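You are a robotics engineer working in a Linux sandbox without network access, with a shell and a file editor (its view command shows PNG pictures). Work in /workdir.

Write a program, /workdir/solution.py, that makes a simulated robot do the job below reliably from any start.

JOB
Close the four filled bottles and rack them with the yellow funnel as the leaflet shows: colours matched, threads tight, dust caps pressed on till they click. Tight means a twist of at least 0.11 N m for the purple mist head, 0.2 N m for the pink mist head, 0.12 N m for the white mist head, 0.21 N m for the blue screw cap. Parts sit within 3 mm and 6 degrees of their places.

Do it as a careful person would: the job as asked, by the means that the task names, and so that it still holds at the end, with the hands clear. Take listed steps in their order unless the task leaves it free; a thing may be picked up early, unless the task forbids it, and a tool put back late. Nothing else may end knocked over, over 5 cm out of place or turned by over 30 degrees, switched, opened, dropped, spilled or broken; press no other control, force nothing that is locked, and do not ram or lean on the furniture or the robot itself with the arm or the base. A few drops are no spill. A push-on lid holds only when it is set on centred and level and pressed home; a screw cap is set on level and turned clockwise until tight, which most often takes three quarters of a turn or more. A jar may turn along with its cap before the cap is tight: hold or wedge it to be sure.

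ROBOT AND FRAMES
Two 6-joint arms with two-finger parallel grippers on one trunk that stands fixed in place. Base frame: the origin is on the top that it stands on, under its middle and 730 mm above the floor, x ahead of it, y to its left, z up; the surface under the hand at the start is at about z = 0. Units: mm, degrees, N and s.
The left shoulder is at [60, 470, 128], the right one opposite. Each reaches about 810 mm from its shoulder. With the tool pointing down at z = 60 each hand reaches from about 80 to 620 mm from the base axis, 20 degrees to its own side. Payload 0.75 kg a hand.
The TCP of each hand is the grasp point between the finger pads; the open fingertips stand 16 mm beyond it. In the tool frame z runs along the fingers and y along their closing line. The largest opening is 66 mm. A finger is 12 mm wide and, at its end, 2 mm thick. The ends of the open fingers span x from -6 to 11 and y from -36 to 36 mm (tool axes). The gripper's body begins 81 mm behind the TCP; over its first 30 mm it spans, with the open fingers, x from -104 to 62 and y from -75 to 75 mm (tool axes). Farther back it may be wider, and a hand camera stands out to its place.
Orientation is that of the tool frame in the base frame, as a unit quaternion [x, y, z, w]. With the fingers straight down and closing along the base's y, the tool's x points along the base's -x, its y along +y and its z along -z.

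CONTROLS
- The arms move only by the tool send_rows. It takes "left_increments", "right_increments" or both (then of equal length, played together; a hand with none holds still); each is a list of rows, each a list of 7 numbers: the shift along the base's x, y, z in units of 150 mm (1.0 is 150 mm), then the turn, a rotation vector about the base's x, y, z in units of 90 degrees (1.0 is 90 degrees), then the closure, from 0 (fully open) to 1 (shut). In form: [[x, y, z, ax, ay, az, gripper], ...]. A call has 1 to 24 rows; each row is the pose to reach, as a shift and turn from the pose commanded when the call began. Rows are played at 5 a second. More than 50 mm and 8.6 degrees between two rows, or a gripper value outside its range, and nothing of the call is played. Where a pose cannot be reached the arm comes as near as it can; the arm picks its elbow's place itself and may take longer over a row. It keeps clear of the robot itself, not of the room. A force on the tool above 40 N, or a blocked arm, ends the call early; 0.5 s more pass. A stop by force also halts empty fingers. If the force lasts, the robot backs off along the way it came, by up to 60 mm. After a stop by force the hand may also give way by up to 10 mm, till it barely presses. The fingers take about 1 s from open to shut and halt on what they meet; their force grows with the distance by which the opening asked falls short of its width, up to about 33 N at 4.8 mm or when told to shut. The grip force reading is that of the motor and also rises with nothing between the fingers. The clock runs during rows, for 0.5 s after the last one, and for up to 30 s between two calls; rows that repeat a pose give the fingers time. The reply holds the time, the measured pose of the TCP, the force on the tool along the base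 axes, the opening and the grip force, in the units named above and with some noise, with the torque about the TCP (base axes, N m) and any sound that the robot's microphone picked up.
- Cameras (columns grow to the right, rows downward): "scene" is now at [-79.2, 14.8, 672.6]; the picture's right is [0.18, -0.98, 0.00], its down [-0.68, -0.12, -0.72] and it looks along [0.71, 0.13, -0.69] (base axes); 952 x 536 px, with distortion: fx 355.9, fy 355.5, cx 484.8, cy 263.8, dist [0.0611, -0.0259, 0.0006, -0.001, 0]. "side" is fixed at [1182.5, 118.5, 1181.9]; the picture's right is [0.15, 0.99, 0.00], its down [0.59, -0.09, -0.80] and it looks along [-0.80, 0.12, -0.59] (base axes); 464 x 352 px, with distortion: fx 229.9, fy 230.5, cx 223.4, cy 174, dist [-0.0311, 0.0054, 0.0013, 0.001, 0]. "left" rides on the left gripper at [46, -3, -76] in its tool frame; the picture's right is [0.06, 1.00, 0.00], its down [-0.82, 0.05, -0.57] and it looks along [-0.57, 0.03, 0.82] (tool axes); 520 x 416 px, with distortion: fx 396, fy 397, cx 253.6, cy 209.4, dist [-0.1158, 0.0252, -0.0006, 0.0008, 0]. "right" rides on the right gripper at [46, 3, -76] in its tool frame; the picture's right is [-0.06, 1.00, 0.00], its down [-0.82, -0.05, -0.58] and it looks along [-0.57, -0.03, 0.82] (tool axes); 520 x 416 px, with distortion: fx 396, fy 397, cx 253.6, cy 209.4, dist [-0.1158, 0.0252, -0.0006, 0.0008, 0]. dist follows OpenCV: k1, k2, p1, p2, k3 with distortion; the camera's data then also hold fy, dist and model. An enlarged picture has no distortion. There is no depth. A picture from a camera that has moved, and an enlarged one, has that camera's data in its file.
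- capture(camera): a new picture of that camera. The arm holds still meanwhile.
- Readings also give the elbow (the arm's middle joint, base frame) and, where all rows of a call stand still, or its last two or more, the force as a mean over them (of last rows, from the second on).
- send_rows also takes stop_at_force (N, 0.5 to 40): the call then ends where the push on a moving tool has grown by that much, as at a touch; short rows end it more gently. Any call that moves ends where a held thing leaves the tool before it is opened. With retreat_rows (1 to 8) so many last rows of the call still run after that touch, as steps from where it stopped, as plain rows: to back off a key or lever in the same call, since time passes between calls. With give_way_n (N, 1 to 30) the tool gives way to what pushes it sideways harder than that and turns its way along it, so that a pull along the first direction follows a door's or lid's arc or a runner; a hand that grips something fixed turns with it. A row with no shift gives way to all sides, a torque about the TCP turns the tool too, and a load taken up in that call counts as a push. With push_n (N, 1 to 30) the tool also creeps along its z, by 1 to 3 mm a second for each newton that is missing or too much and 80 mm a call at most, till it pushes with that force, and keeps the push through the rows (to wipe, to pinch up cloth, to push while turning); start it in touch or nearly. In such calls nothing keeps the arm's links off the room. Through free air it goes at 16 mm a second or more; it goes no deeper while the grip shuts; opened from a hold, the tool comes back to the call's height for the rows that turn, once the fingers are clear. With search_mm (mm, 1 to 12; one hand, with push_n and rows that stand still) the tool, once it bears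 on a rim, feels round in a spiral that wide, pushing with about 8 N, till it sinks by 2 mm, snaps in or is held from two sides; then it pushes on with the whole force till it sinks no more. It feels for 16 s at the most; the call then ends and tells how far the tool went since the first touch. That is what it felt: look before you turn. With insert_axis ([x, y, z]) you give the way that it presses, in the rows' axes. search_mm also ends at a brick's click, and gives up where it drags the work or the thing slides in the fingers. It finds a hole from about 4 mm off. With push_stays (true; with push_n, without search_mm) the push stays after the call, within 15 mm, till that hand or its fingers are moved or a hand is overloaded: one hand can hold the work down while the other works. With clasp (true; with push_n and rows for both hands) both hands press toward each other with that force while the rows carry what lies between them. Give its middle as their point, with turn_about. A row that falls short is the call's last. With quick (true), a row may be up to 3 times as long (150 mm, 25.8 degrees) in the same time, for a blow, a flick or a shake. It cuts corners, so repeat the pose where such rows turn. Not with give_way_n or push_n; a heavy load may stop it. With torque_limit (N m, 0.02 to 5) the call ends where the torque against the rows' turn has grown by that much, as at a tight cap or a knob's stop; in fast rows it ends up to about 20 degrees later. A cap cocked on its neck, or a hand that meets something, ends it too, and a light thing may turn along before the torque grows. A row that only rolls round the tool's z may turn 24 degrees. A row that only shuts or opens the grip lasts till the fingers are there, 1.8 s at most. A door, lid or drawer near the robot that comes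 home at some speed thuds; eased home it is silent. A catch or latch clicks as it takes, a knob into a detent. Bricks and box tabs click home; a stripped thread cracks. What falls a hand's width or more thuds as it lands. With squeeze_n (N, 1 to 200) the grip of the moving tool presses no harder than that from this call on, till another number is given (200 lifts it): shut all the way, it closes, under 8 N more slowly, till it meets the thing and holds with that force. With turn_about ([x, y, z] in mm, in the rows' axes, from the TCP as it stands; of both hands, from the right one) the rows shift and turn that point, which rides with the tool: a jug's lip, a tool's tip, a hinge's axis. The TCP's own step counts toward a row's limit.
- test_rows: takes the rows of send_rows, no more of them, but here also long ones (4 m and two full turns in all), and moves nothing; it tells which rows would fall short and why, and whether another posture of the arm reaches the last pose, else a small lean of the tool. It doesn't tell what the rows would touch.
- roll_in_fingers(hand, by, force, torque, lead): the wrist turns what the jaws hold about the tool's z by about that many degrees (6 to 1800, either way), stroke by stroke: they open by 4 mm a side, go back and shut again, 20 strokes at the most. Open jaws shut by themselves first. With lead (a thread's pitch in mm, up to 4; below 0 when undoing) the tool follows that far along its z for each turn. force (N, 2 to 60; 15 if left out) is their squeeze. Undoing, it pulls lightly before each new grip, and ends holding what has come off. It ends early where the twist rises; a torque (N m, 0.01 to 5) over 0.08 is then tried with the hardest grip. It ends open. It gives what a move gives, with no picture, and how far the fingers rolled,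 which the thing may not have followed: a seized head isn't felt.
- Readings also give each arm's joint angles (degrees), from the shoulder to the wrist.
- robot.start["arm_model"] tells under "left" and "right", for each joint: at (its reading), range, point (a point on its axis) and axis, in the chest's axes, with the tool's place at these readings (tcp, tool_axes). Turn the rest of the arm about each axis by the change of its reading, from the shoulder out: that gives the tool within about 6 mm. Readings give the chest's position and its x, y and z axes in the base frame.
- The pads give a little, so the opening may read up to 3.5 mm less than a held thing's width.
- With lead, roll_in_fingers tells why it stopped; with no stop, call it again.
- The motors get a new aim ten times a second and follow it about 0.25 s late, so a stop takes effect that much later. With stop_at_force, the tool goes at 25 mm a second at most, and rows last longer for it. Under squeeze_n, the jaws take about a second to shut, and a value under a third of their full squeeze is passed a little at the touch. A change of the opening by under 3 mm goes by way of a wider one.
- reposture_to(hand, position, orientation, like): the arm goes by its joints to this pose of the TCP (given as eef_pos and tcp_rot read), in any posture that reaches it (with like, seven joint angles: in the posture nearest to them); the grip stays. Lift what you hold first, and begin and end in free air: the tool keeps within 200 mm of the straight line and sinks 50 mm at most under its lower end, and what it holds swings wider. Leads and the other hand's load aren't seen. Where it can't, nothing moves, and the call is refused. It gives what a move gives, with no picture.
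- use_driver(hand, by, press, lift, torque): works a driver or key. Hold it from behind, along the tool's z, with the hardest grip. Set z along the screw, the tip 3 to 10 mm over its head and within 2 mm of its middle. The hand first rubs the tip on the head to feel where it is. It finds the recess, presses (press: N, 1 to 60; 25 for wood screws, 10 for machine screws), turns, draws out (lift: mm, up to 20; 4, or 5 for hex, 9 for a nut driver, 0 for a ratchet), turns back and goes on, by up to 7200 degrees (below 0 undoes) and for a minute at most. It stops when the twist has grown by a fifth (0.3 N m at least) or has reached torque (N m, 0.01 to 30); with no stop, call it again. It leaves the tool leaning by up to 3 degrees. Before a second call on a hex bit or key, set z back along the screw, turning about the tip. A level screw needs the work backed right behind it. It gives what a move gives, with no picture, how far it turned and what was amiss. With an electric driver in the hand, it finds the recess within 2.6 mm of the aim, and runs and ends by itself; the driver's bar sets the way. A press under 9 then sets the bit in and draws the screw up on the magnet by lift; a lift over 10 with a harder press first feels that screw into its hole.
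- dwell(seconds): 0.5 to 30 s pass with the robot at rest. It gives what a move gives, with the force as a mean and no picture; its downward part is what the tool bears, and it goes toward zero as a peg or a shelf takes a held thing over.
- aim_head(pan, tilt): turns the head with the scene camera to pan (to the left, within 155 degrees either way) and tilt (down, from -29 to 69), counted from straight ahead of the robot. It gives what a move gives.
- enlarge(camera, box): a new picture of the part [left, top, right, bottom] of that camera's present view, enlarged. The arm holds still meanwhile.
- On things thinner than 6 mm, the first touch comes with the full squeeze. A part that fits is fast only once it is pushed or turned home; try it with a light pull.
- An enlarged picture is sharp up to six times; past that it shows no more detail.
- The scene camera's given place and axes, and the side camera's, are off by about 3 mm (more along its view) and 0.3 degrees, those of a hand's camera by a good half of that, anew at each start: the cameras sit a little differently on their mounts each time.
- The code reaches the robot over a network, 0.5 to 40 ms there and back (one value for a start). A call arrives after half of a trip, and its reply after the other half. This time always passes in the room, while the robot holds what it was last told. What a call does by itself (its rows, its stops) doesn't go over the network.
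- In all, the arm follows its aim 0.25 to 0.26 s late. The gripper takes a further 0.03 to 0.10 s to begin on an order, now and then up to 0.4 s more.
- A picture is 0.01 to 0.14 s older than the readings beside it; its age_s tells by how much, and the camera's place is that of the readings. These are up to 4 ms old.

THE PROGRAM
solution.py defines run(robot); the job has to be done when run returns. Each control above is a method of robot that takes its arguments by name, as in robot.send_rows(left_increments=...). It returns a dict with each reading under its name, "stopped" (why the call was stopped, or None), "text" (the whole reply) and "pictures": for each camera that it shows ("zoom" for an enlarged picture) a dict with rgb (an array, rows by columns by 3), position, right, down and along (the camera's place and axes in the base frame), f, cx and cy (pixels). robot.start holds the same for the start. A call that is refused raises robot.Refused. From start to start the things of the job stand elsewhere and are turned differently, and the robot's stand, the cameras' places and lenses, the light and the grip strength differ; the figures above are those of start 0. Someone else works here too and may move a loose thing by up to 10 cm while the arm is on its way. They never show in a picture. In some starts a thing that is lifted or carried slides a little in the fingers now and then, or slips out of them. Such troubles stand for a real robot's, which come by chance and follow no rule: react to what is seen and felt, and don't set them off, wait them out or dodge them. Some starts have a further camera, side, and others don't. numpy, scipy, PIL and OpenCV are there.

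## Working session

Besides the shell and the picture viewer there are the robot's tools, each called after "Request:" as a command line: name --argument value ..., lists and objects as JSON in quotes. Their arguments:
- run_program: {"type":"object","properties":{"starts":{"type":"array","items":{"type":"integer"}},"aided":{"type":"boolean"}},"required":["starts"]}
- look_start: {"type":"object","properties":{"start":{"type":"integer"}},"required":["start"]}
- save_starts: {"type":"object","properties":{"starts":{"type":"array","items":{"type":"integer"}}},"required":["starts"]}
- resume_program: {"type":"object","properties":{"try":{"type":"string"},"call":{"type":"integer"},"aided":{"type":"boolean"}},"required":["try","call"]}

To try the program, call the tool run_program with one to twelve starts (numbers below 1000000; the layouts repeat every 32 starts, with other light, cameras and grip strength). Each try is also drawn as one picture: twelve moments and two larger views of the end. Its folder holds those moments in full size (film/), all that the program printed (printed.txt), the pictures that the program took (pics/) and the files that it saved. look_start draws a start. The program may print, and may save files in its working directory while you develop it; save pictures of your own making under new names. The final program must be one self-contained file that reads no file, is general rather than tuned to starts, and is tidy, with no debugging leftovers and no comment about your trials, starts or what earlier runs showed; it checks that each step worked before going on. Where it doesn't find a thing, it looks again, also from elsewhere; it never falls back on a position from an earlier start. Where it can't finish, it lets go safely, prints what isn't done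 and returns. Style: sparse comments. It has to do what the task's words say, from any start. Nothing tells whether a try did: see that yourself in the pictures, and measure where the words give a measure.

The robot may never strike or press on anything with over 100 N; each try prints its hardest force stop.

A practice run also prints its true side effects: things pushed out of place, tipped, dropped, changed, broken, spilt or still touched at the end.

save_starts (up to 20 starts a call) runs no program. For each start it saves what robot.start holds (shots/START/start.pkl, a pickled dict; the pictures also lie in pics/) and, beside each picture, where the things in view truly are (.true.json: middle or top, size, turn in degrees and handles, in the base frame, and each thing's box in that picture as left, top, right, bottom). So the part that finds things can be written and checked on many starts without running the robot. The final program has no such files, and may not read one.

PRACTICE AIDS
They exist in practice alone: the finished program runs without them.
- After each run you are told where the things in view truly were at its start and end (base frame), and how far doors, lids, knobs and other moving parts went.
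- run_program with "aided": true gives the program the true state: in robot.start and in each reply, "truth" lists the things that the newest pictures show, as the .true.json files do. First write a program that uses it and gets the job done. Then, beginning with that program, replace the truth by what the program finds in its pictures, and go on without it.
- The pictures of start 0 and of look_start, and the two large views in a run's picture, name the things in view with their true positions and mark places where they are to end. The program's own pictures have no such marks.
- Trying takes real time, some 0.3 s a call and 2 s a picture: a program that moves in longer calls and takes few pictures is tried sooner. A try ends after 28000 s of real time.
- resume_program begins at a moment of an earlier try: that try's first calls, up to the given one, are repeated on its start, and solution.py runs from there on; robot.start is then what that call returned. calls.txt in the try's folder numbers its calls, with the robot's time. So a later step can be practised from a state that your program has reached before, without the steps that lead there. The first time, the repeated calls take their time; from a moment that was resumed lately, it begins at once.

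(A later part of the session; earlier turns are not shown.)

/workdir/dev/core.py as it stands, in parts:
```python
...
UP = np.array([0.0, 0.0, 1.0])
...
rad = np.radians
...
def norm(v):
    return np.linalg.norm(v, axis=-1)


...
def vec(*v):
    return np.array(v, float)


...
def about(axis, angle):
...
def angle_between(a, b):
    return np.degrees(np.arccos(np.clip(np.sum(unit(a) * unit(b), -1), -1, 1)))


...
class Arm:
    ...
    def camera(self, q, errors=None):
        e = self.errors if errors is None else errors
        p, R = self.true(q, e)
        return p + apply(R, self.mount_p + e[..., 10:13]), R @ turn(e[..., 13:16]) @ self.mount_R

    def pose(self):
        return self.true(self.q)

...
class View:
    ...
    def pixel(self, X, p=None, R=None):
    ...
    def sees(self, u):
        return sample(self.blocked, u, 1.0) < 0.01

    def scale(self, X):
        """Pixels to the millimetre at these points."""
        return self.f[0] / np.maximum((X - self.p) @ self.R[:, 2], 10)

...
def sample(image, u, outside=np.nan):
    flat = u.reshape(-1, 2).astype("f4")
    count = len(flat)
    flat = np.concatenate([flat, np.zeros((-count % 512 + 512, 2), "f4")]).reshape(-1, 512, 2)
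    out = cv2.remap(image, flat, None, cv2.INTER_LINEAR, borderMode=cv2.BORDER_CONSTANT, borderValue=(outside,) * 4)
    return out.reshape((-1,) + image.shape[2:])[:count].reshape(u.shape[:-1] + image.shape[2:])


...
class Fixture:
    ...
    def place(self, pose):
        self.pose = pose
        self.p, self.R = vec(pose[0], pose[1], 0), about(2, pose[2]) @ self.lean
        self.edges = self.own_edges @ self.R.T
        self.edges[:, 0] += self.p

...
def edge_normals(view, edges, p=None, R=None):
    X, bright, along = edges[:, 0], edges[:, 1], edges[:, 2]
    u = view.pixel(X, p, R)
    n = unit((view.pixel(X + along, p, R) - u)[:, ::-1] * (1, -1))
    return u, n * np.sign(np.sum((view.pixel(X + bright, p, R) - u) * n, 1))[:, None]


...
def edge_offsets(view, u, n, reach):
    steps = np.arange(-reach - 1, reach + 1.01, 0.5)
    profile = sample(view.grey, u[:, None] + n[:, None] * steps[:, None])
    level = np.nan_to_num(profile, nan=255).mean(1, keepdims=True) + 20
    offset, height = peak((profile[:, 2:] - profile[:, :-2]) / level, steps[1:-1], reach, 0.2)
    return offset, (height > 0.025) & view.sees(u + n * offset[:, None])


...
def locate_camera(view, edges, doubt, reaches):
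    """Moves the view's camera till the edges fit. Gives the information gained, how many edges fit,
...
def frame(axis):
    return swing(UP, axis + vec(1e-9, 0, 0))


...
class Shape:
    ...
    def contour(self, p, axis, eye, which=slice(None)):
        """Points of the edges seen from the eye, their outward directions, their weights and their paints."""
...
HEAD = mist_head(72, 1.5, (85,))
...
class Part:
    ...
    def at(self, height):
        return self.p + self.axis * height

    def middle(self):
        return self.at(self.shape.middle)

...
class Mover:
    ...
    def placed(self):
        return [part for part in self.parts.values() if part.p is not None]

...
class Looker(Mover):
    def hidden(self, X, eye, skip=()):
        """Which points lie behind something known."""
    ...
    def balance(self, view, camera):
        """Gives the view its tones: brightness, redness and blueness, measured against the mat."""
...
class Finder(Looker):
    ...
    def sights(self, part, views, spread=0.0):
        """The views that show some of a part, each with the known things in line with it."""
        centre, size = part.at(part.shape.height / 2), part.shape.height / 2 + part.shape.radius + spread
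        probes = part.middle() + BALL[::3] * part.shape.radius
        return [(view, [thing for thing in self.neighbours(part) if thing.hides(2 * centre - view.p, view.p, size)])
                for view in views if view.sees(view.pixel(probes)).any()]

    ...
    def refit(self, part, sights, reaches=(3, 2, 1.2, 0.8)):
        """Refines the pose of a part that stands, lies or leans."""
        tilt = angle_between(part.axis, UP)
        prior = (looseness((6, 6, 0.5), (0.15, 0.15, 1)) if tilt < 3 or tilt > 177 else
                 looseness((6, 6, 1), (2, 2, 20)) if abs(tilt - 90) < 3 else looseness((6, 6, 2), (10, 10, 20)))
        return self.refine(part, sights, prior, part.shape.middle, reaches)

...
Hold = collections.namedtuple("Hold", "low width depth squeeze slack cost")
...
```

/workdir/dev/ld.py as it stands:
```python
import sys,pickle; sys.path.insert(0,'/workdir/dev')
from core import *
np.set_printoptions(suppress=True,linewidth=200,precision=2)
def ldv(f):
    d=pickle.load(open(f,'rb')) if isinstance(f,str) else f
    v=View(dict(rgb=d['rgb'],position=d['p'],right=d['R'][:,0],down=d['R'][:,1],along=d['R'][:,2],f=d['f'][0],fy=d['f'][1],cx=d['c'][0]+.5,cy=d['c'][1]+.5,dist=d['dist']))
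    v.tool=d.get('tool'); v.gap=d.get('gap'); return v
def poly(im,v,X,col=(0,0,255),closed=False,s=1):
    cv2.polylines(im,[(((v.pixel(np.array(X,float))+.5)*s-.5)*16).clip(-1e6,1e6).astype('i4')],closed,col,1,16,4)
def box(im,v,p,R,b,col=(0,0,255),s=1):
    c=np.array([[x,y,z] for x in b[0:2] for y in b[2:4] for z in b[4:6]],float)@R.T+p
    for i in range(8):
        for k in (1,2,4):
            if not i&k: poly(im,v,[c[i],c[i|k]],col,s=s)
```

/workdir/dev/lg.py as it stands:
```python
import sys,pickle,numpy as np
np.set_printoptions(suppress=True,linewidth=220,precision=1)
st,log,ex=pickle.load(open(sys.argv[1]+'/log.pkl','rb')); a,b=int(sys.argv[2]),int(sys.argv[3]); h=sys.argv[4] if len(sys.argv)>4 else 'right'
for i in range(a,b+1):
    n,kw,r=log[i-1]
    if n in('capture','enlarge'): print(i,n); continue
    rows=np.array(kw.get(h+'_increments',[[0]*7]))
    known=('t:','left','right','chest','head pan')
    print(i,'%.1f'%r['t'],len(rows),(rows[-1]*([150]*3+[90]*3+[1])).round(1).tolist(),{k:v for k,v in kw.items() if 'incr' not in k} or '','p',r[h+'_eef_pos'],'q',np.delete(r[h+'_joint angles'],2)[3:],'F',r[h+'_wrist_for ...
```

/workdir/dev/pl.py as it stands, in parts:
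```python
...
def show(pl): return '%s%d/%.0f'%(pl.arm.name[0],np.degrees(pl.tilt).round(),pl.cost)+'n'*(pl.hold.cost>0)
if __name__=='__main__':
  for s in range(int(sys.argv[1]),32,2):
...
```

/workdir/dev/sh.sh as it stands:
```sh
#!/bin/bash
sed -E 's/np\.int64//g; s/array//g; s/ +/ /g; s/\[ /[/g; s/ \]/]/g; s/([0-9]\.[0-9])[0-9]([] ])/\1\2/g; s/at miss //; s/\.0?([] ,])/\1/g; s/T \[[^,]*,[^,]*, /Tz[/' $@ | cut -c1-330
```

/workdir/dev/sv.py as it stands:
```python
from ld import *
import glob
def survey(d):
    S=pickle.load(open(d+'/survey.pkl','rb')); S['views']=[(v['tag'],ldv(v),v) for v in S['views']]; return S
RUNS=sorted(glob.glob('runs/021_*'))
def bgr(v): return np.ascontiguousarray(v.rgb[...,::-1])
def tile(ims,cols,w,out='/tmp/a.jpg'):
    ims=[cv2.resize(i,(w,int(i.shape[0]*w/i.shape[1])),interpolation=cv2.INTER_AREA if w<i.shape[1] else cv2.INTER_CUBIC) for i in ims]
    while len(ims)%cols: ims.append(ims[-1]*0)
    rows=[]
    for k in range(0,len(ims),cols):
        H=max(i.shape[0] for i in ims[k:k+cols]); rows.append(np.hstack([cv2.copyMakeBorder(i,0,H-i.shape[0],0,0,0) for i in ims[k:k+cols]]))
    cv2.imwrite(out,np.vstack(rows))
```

```bash
cd /workdir && cat > dev/vv.py <<'E'
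from ld import *
import glob,time,os
from sv import tile,bgr
def rd(run): return run if '/' in run else sorted(glob.glob('runs/%s_start%s'%tuple(run.split(':'))))[-1]
_st={}
def load(run,i,cls=Job,B=None):
    run=rd(run); d=pickle.load(open(run+'/v/%03d.pkl'%i,'rb'))
    if run not in _st: _st[run]=pickle.load(open(run+'/log.pkl','rb'))[0]
    class Fake: start=_st[run]
    B=B or cls(Fake())
    for f,p in zip((B.rack,B.board,B.leaflet),d['poses']): f.place(p)
    for n,(p,a,m) in d['parts'].items(): P=B.parts[n]; P.p,P.axis,P.merit=p,a,m
    B.done={B.parts[n] for n in d['done']}
    for a,x in zip(B.arms,d['arms']):
        a.q,a.gap,a.errors,a.mount_p,a.mount_R,a.grip=(x[k] for k in('q','gap','errors','mount_p','mount_R','grip')); a.hold=x['hold'] and Hold(*x['hold'][:len(Hold._fields)]); a.held=x['held'] and B.parts[x['held']]
    d['rgb']=cv2.imdecode(d['png'],1); v=ldv(d); v.blocked=np.unpackbits(d['blocked'])[:v.blocked.size].reshape(v.blocked.shape).astype('f4')
    B.casts=dict(d['casts']); B.balance(v,d['camera']); v.d=d; v.tag=d['tag']; v.arm=[a for a in B.arms if a.name==d['camera']][0] if d['camera']!='scene' else None
    return B,v
def truth(v,n):
    t=v.d['truth'].get(n); return t and (vec(*t['centre'])+v.d['off'],t['tilt'])
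def draw(im,v,part,u0=0,s=1,r=10):
    X,m,wt,pa=part.shape.contour(part.p,part.axis,v.p)
    for x,k,q in zip((v.pixel(X)-u0)*s,wt,pa):
        if k>.1 and np.abs(x).max()<5000: cv2.circle(im,(int(x[0]*16),int(x[1]*16)),r,[(255,255,0),(0,0,255),(0,255,0)][q],-1,16,4)
def show(B,v,names=(),label='',gain=1):
    im=np.clip(bgr(v)*float(gain),0,255).astype('u1')
    for P in B.placed():
        if P.name in names or names=='all': draw(im,v,P)
    cv2.putText(im,label,(3,14),0,.5,(0,255,255),1); return im
def crop(v,part,w=240,on=True,half=None,label=''):
    c=part.at(part.shape.height/2 if part.shape is not HEAD else 88); u=v.pixel(c); h=(half or max(part.shape.radius*1.7,part.shape.height*.6*(part.shape is not HEAD),24))*v.scale(c); s=w/2/h
    im=cv2.warpAffine(bgr(v),np.array([[s,0,w/2-u[0]*s],[0,s,w/2-u[1]*s]]),(w,w),flags=cv2.INTER_CUBIC)
    if on: draw(im,v,part,u-h,s,12)
    cv2.putText(im,label,(3,12),0,.42,(0,255,255),1); return im
if __name__=='__main__':
    ims=[]
    for a in sys.argv[2:]:
        r,s,ids=a.split(':')
        for i in ids.split(','):
            B,v=load(r+':'+s,int(i)); n=v.tag.split(' ',1)[-1]; ims.append(show(B,v,[n],'%s:%s %s'%(s,i,v.tag)))
    c=int(sys.argv[1]); tile(ims,c,min(520,1500//c))
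E
./py dev/vv.py 3 022:0:12,13,15,16 022:1:31,33; ./py dev/lg.py runs/022_start0 31 38 left | dev/sh.sh;  ./py dev/lg.py runs/022_start1 91 95 | dev/sh.sh
```

```text
31 74 3 [-0, 0.2, 1, 0.1, -0, -0, 0.3] p [495.4, 75.2, 68.9] q [-0.8 72.2 2.2] F [6, -5.3, 2.5] Tz 0 gap 47.1 
32 75.8 1 [0, 0, 0, 0, 0, 0, 1] {'squeeze_n': 24} p [495, 75, 68.8] q [-0.7 72.2 2.2] F [0.8, -1.1, 0.3] Tz -0 gap 31.1 
33 78.1 6 [-1, 0.6, 30.8, -0, 0.1, -0.1, 1] p [492.3, 74.3, 97.1] q [-0.5 77.1 2.2] F [0.4, -0.8, 0.1] Tz 0 gap 15.9 
34 capture
35 80.3 7 [-228.4, -88, 85.1, 1.4, -1.2, -32, 1] p [270.8, -16.2, 177.3] q [-0.7 82.7 -5.3] F [3.9, -10, 1.6] Tz 0 gap 15.7 
36 82.1 6 [-56.4, -30.6, -56.5, 0.3, 1.7, 1.8, 1] p [211.6, -43.9, 130.5] q [-1.1 75.3 3.3] F [1.4, -3.6, 1.1] Tz -0 gap 15.7 
37 enlarge
38 capture
91 172.3 3 [0.1, 1.5, -1.7, 0.4, 0.3, -0.3, 0.2] p [219.7, 183.2, 74.7] q [25.5 42 -45.7] F [-0.3, -0.8, -1.7] Tz -0 gap 53 
92 173.7 1 [0, 0, 0, 0, 0, 0, 1] {'squeeze_n': 24} p [219.6, 183.1, 74.7] q [25.4 42.1 -45.7] F [-1.2, -0.3, 0.6] Tz -0 gap 37.4 
93 176.3 7 [0.1, -0.2, 33.9, 0.4, -0, -0.2, 1] p [219.7, 185.7, 108.7] q [23.6 46 -42.9] F [2.4, 7.3, 1.4] Tz 0 gap 0 stopped in row 7 (right hand): the held thing left the tool; the commanded pose is now the measured 
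94 177.7 1 [0, 0, 0, 0, 0, 0, 0.2] p [219.6, 185.3, 108.2] q [23.5 46.2 -42.9] F [-2, -6, -1.4] Tz -0 gap 53.3 
95 179.4 6 [7.3, -28.7, 37.2, 0.5, -0.6, -0.2, 0.2] p [227.4, 157.3, 143] q [24.3 46.3 -44.7] F [-0.1, 1.2, -1] Tz -0 gap 53.3 
```

View /tmp/a.jpg

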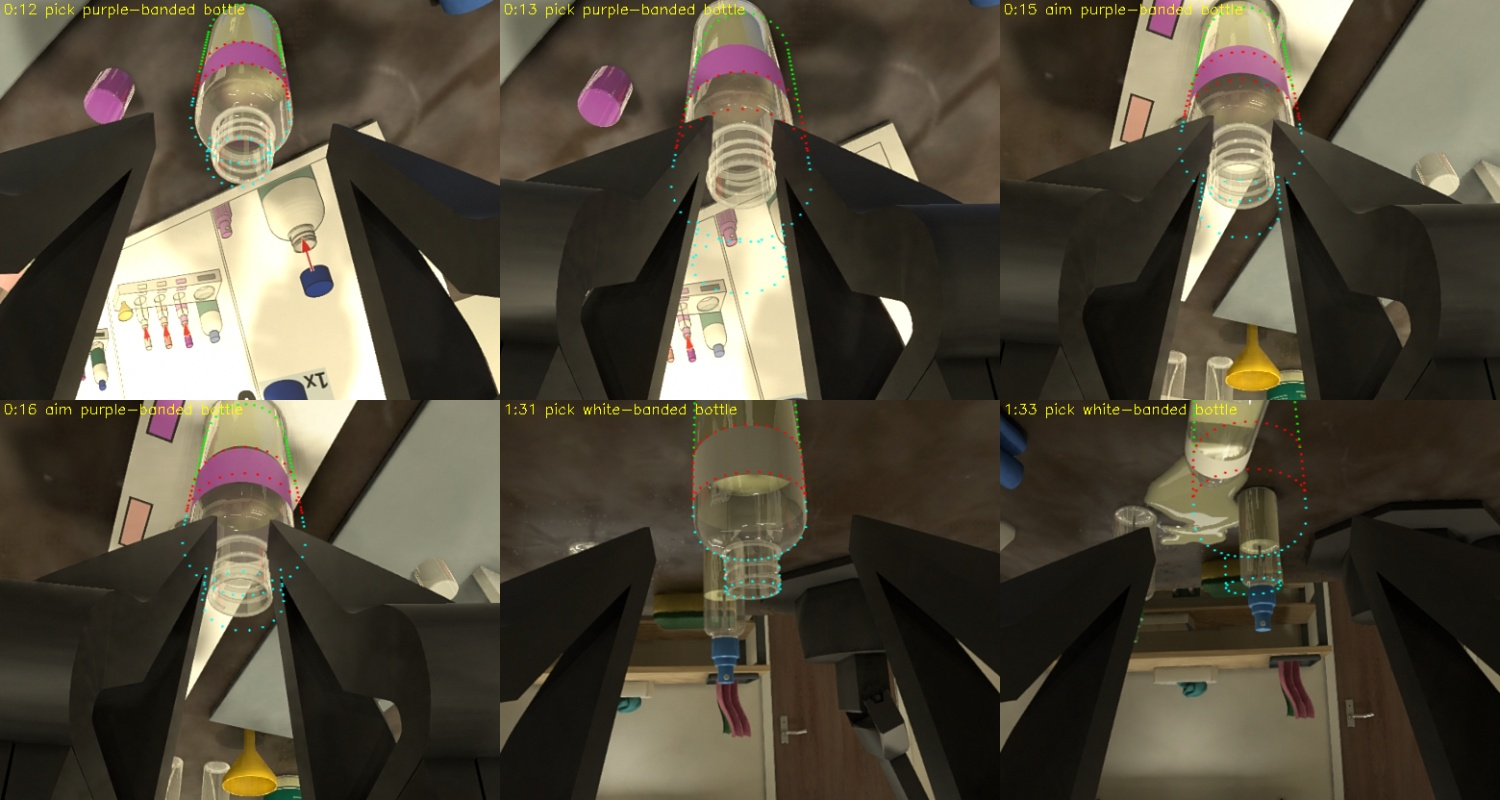

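```bash
cd /workdir && ./py dev/vv.py 4 022:4:12,27,43,49 022:14:58,51,25,26 022:1:39,48,58,50
```

```text
(no output)
```

View /tmp/a.jpg

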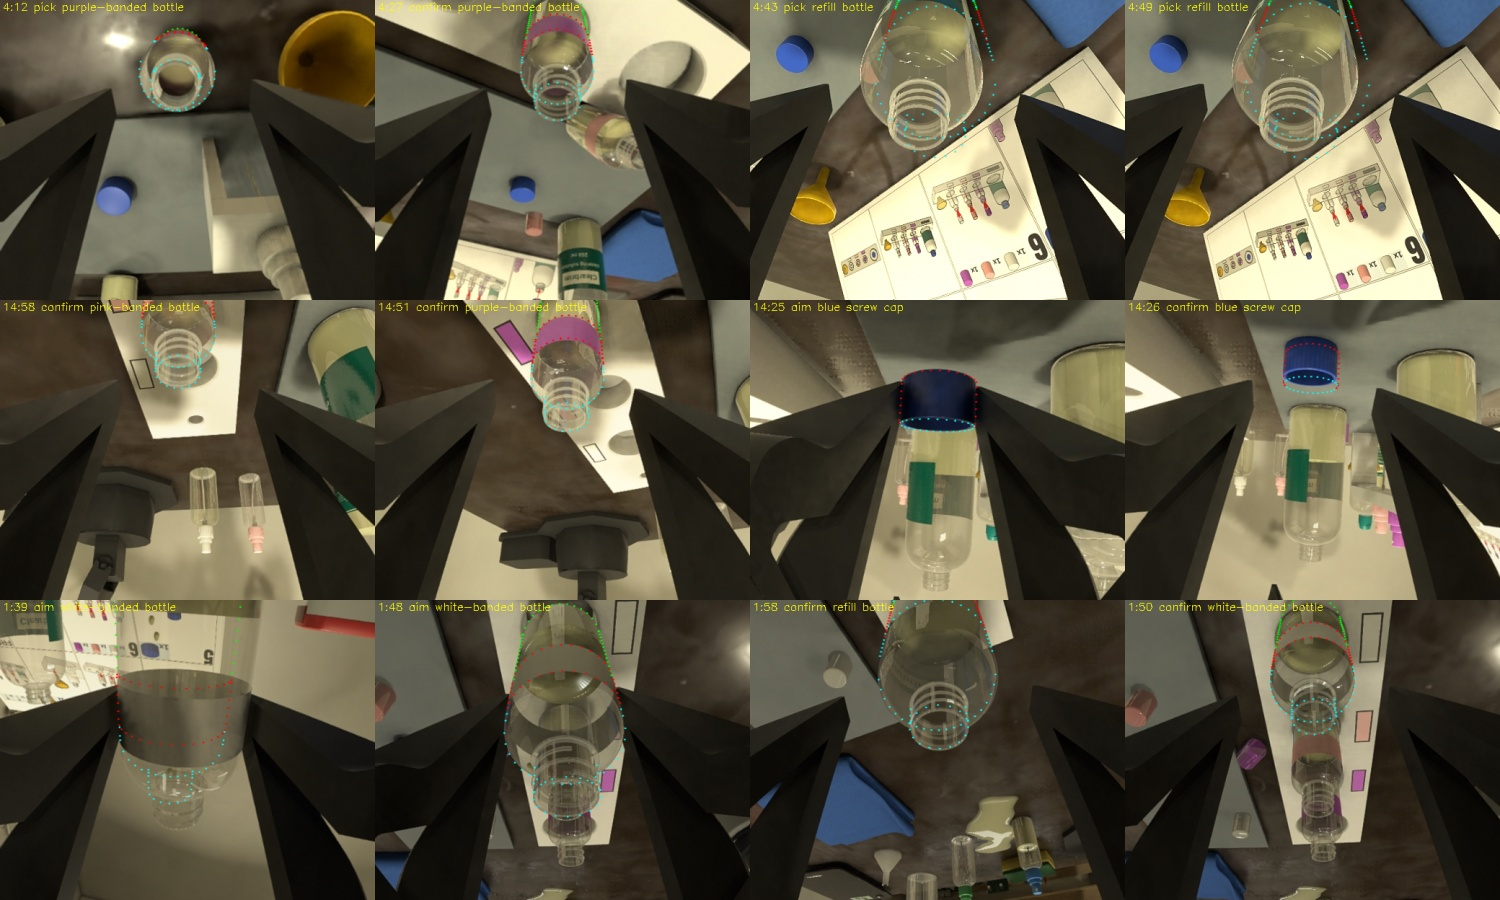

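```bash
cd /workdir && cat > /tmp/t.py <<'E'
from vv import *
ims=[]
for run,ids in (('022:14',(11,12,19,20,27,28,29,36,37,44)),('022:1',(11,12,20,21,29))):
  for i in ids:
    B,v=load(run,i); n=v.tag.split(' ',1)[-1]
    if not v.tag.startswith('ends'): continue
    P=B.parts[n]; fit=B.refit(P,B.sights(P,[v])); c=fit.part
    h=P.shape.height if (v.p-c.p)@c.axis>0 else 0
    disc = np.concatenate([about(2, np.linspace(0, 2 * np.pi, 24, False))[:, :, 0] * k for k in (0.25, 0.5, 0.72)])
    X = c.at(h) + disc * c.shape.radius @ frame(c.axis).T
    t=sample(v.tones,v.pixel(X))[:,0]
    ims.append(crop(v,c,210,False,20,'%s:%d h%d sd%.3f'%(run[4:],i,h,t.std())))
    print(run,i,v.d['fit'],round(fit.paint,2),round(fit.edges,2),(c.middle()-P.middle()).round(1),angle_between(v.p-c.p,UP).round())
tile(ims,7,210)
E
./py /tmp/t.py
```

```text
022:14 11 (154, np.float64(0.5843830661636438)) 0.79 0.85 [ 0.1  0.1 -0. ] 45.0
022:14 12 (114, np.float64(0.2188865183339556)) 0.6 1.0 [-2.9  0.3  0. ] 41.0
022:14 19 (138, np.float64(0.19901740526874195)) 0.75 0.9 [-0.2  0.3 -0.1] 38.0
022:14 20 (90, np.float64(0.16243805639274017)) 0.78 0.99 [ 0.4 -0.1 -0.3] 32.0
022:14 27 (53, np.float64(0.36643686182119933)) 0.02 0.24 [-1.  -4.3  0. ] 1.0
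022:14 28 (69, np.float64(0.656221709616876)) 0.79 0.82 [ 0.3 -0.3  0.3] 46.0
022:14 29 (45, np.float64(0.700059079480156)) 0.79 0.95 [-0.2 -0.1  0.2] 43.0
022:14 36 (77, np.float64(0.2801943729687651)) 0.76 0.79 [ 0.8 -0.7 -0.1] 47.0
022:14 37 (57, np.float64(0.7119637663642322)) 0.74 0.64 [ 0.3 -0.4 -0.1] 42.0
022:14 44 (59, np.float64(0.3986069213453841)) 0.57 1.0 [ 1.3  0.3 -0. ] 1.0
022:1 11 (138, np.float64(0.3572112183813422)) 0.72 0.69 [ 0.3  0.9 -0. ] 47.0
022:1 12 (240, np.float64(0.4301748724238332)) 0.81 0.93 [-0.2  0.3  0. ] 42.0
022:1 20 (148, np.float64(0.28809597015753874)) 0.73 0.74 [0.2 1.2 0. ] 47.0
022:1 21 (170, np.float64(0.5462749448799284)) 0.8 0.94 [0.2 0.4 0.1] 43.0
022:1 29 (134, np.float64(0.606884877311389)) 0.81 0.93 [-0.1  0.1  0.2] 39.0
```

View /tmp/a.jpg

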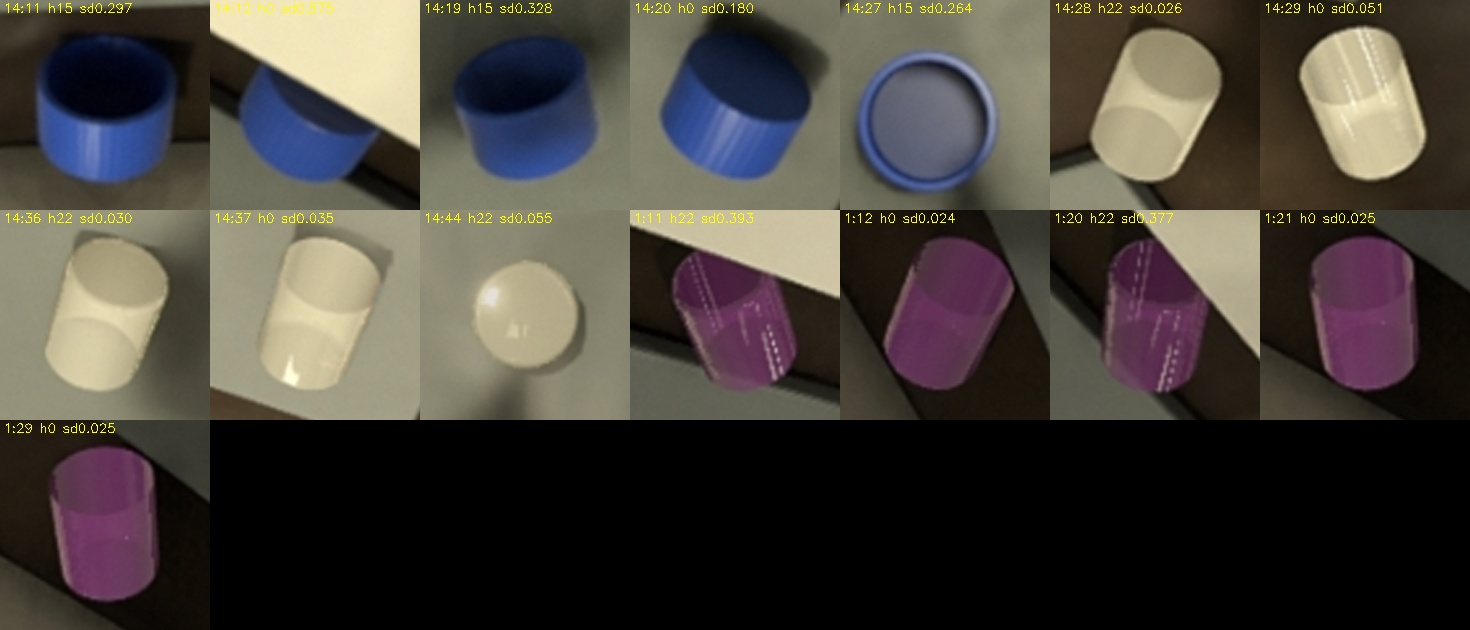

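```bash
cd /workdir && cat > /tmp/t.py <<'E'
from vv import *
ims=[]
for run,ids in (('022:14',(12,19,20,25,26,35)),('022:1',(26,48,40)),('022:4',(9,43)),('022:0',(12,))):
  for i in ids:
    B,v=load(run,i)
    edges = np.concatenate([f.edges for f in B.fixtures]); edges = edges[~B.hidden(edges[:, 0], v.p)]
    u,n=edge_normals(v,edges); s=v.sees(u); off,good=edge_offsets(v,u,n,2)
    im=bgr(v).copy()
    for x,g,o in zip(u[s],good[s],off[s]): cv2.circle(im,(int(x[0]*16),int(x[1]*16)),28,(0,255,0) if g and abs(o)<.8 else (0,0,255),-1,16,4)
    cv2.putText(im,'%s:%d %d %.2f'%(run,i,*v.d['fit']),(3,14),0,.6,(0,255,255),2); ims.append(im)
tile(ims,4,375)
E
./py /tmp/t.py
```

```text
(no output)
```

View /tmp/a.jpg

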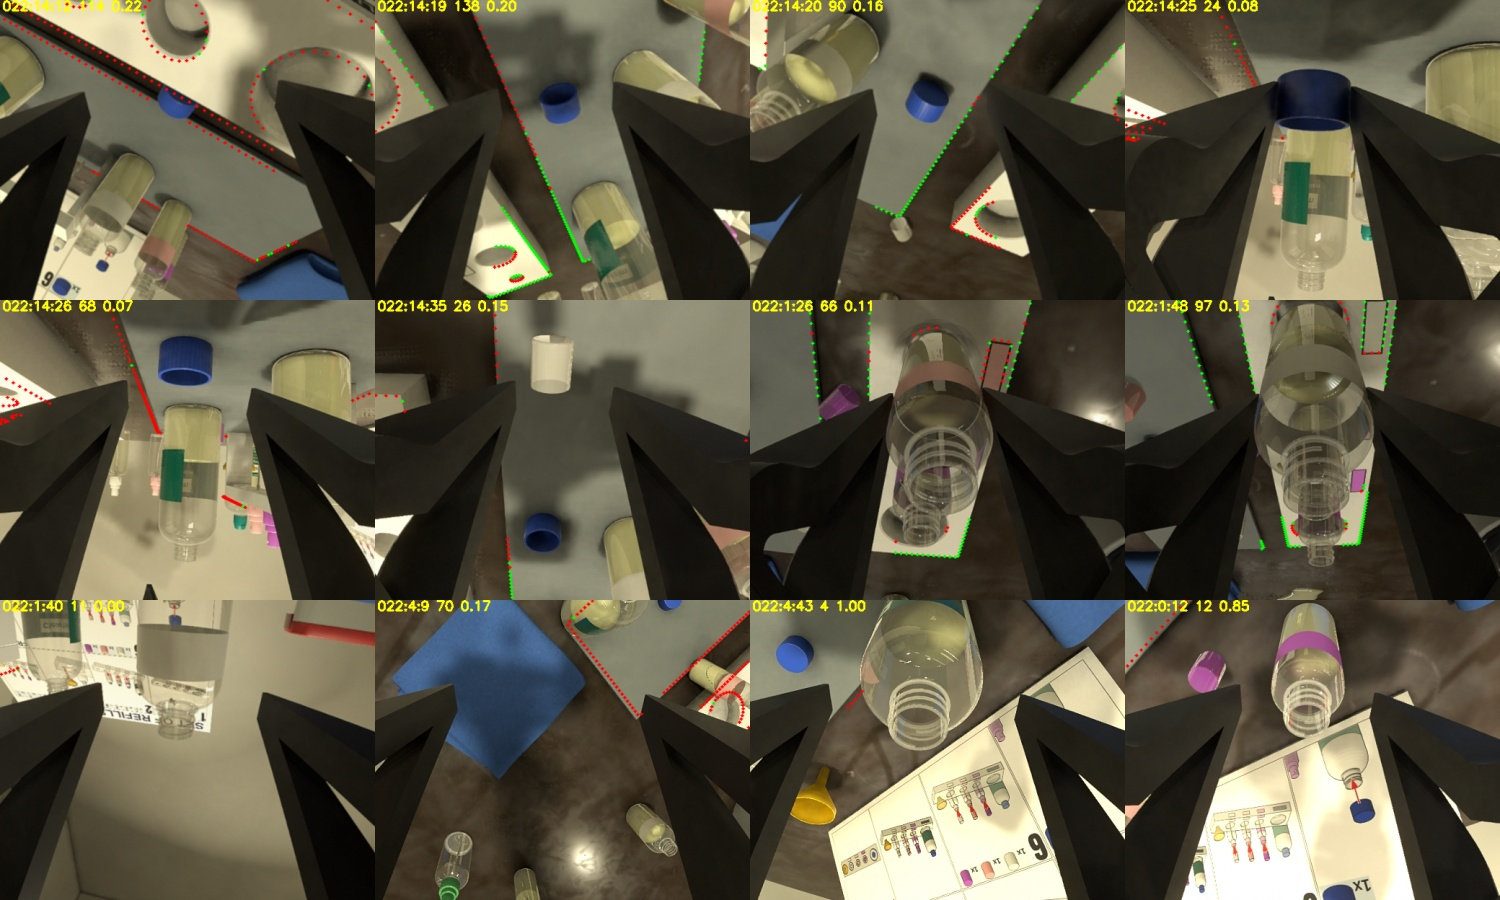

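```bash
cd /workdir && cat > /tmp/t.py <<'E'
from vv import *
for run in ('022:14','022:4','022:1'):
  prev={}
  for i in range(1,len(glob.glob(rd(run)+'/v/*'))+1):
    B,v=load(run,i); a=v.arm
    if a is None: continue
    if a.name in prev: a.errors=prev[a.name][0]
    nov=min([np.degrees(np.abs(a.q-q).max()) for q in prev.get(a.name,(0,[]))[1]] or [99])
    final=v.p,v.R
    v.p,v.R=v.expected=a.camera(a.q)
    edges = np.concatenate([f.edges for f in B.fixtures]); edges = edges[~B.hidden(edges[:, 0], v.p)]
    doubt=np.diag([3.**2]*3+[rad(.7)**2]*3); fits=[]
    for k in range(7):
        d=np.zeros(3); 
        if k: d[(k-1)//2]=6*(-1)**k
        v.p,v.R=v.expected[0]+d,v.expected[1]
        fits.append(locate_camera(v,edges,doubt,(12,9,6,4,3,2))+(v.p,v.R))
    b=max(fits,key=lambda f:f[1]); v.p,v.R=b[3:]; seen=v.sees(v.pixel(edges[:,0])).sum()
    T=a.pose()[0]; 
    def at(p,R): return p+R@(v.expected[1].T@(T-v.expected[0]))
    e=at(*b[3:])-T; f=at(*final)-T
    if i>10 and (norm(e)>2 or v.d['fit'][1]<.25 or norm(e-f)>1.5): print(run,i,a.name[0],v.tag[:12],'nov %.0f'%nov,'old %d %.2f'%v.d['fit'],'new',[f[1] for f in fits],'of',seen,'sh %.2f'%b[2],'tcp corr',e.round(1),'was',f.round(1))
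    prev[a.name]=(v.d['arms'][B.arms.index(a)]['errors'],prev.get(a.name,(0,[]))[1]+[a.q]*bool(v.d['fit'][0]>30 and v.d['fit'][1]>.25))
E
./py /tmp/t.py | dev/sh.sh
```

```text
022:14 11 r ends blue sc nov 180 old 154 0.5 new [153, 154, 153, 155, 154, 50, 155] of 201 sh 0.6 tcp corr [0.9 0.2 2.3] was [0.6 -0.2 1.5]
022:14 12 r ends blue sc nov 46 old 114 0.2 new [118, 75, 119, 117, 118, 75, 119] of 153 sh 0.2 tcp corr [2.1 -0.3 0.9] was [0 0 0]
022:14 14 r pick blue sc nov 51 old 55 0.5 new [55, 8, 19, 58, 57, 58, 60] of 73 sh 0 tcp corr [-1 0.4 6.8] was [0.9 -0.5 -0.2]
022:14 15 r pick blue sc nov 6 old 41 0.3 new [46, 42, 17, 46, 46, 46, 46] of 51 sh 0.3 tcp corr [-0.2 1.1 1.3] was [0.1 0 0]
022:14 19 r ends blue sc nov 34 old 138 0.2 new [141, 80, 143, 142, 142, 142, 143] of 169 sh 0.1 tcp corr [0.3 -0.7 1] was [0 0 0]
022:14 20 r ends blue sc nov 42 old 90 0.1 new [91, 90, 90, 90, 90, 90, 90] of 103 sh 0.1 tcp corr [-0 0.5 0.5] was [0 -0 0]
022:14 22 l pick blue sc nov 35 old 30 0.8 new [30, 30, 30, 30, 30, 30, 30] of 31 sh 0.8 tcp corr [-0.3 -0.2 1.8] was [0 0 0]
022:14 23 l pick blue sc nov 35 old 22 0.8 new [21, 21, 1, 21, 21, 21, 21] of 22 sh 0.7 tcp corr [-0.4 -0.2 1.7] was [0 0 0]
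022:14 25 l aim blue scr nov 177 old 24 0 new [24, 26, 3, 24, 13, 6, 26] of 58 sh 0 tcp corr [-0.8 0.2 4.1] was [0 0 -0]
022:14 26 l confirm blue nov 180 old 68 0 new [71, 69, 10, 71, 69, 47, 71] of 126 sh 0 tcp corr [-0.7 -3 3.5] was [0 0 -0]
022:14 28 l ends white d nov 67 old 69 0.6 new [68, 68, 68, 68, 68, 68, 68] of 75 sh 0.5 tcp corr [2.2 -1.7 0.6] was [1.8 -1.6 1.7]
022:14 29 l ends white d nov 33 old 45 0.7 new [45, 45, 45, 8, 45, 45, 45] of 50 sh 0.6 tcp corr [-0.7 1.4 1.7] was [-0.8 1.3 1.4]
022:14 34 l aim white du nov 48 old 7 0.2 new [7, 7, 7, 7, 7, 7, 7] of 8 sh 0 tcp corr [0.3 -0.3 -0] was [0 -0 -0]
022:14 35 l confirm whit nov 52 old 26 0.1 new [27, 26, 26, 26, 27, 27, 26] of 29 sh 0.5 tcp corr [0.6 -0.3 0.5] was [0 -0 -0]
022:14 39 l pick white d nov 46 old 24 0.8 new [24, 24, 24, 24, 24, 24, 24] of 25 sh 0.7 tcp corr [-1.6 0.6 -0.7] was [0 -0 -0]
022:14 43 l confirm whit nov 52 old 29 0.5 new [29, 28, 25, 29, 29, 29, 25] of 31 sh 0.3 tcp corr [2 0.5 0] was [0 0 0]
022:14 44 l ends white d nov 48 old 59 0.4 new [63, 63, 63, 61, 61, 64, 63] of 89 sh 0.3 tcp corr [2 0.5 1.7] was [0.3 0.1 0.2]
022:4 13 r find purple- nov 14 old 101 0.5 new [107, 106, 107, 104, 107, 108, 106] of 123 sh 0.5 tcp corr [0.5 -0.7 1.7] was [0.3 -0 0.1]
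022:4 43 l pick refill nov 95 old 4 1 new [4, 0, 4, 4, 4, 4, 4] of 4 sh 1 tcp corr [3.2 0.2 0.9] was [0 0 0]
022:4 49 l pick refill nov 89 old 3 1 new [3, 3, 3, 3, 3, 3, 3] of 3 sh 1 tcp corr [3 0.2 0.8] was [-0 0 0]
022:4 55 l pick refill nov 90 old 2 1 new [2, 2, 2, 2, 2, 2, 2] of 2 sh 1 tcp corr [3 0.2 0.8] was [0 -0 -0]
022:4 61 l pick refill nov 90 old 4 1 new [4, 4, 4, 4, 4, 4, 4] of 4 sh 1 tcp corr [2.5 0.1 0.7] was [0 -0 -0]
022:1 11 r ends purple nov 58 old 138 0.3 new [148, 63, 148, 149, 149, 148, 148] of 182 sh 0.4 tcp corr [2 -1.5 -0.9] was [1.9 -0.5 -0.6]
022:1 26 r aim pink-ban nov 50 old 66 0.1 new [71, 71, 70, 71, 70, 71, 71] of 78 sh 0.4 tcp corr [0.6 -0.7 -0.1] was [0 0 -0]
022:1 39 l aim white-ba nov 114 old 0 0 new [0, 0, 0, 0, 0, 0, 0] of 0 sh 1 tcp corr [-0 0 0] was [0 -0 -0]
022:1 40 l confirm whit nov 110 old 11 0 new [3, 1, 2, 1, 2, 2, 2] of 6 sh 0.4 tcp corr [0.1 -0.8 -1.7] was [0 -0 0]
022:1 48 r aim white-ba nov 19 old 97 0.1 new [100, 101, 101, 101, 101, 100, 101] of 115 sh 0.4 tcp corr [0.2 -1 -0.1] was [0 -0 0]
```

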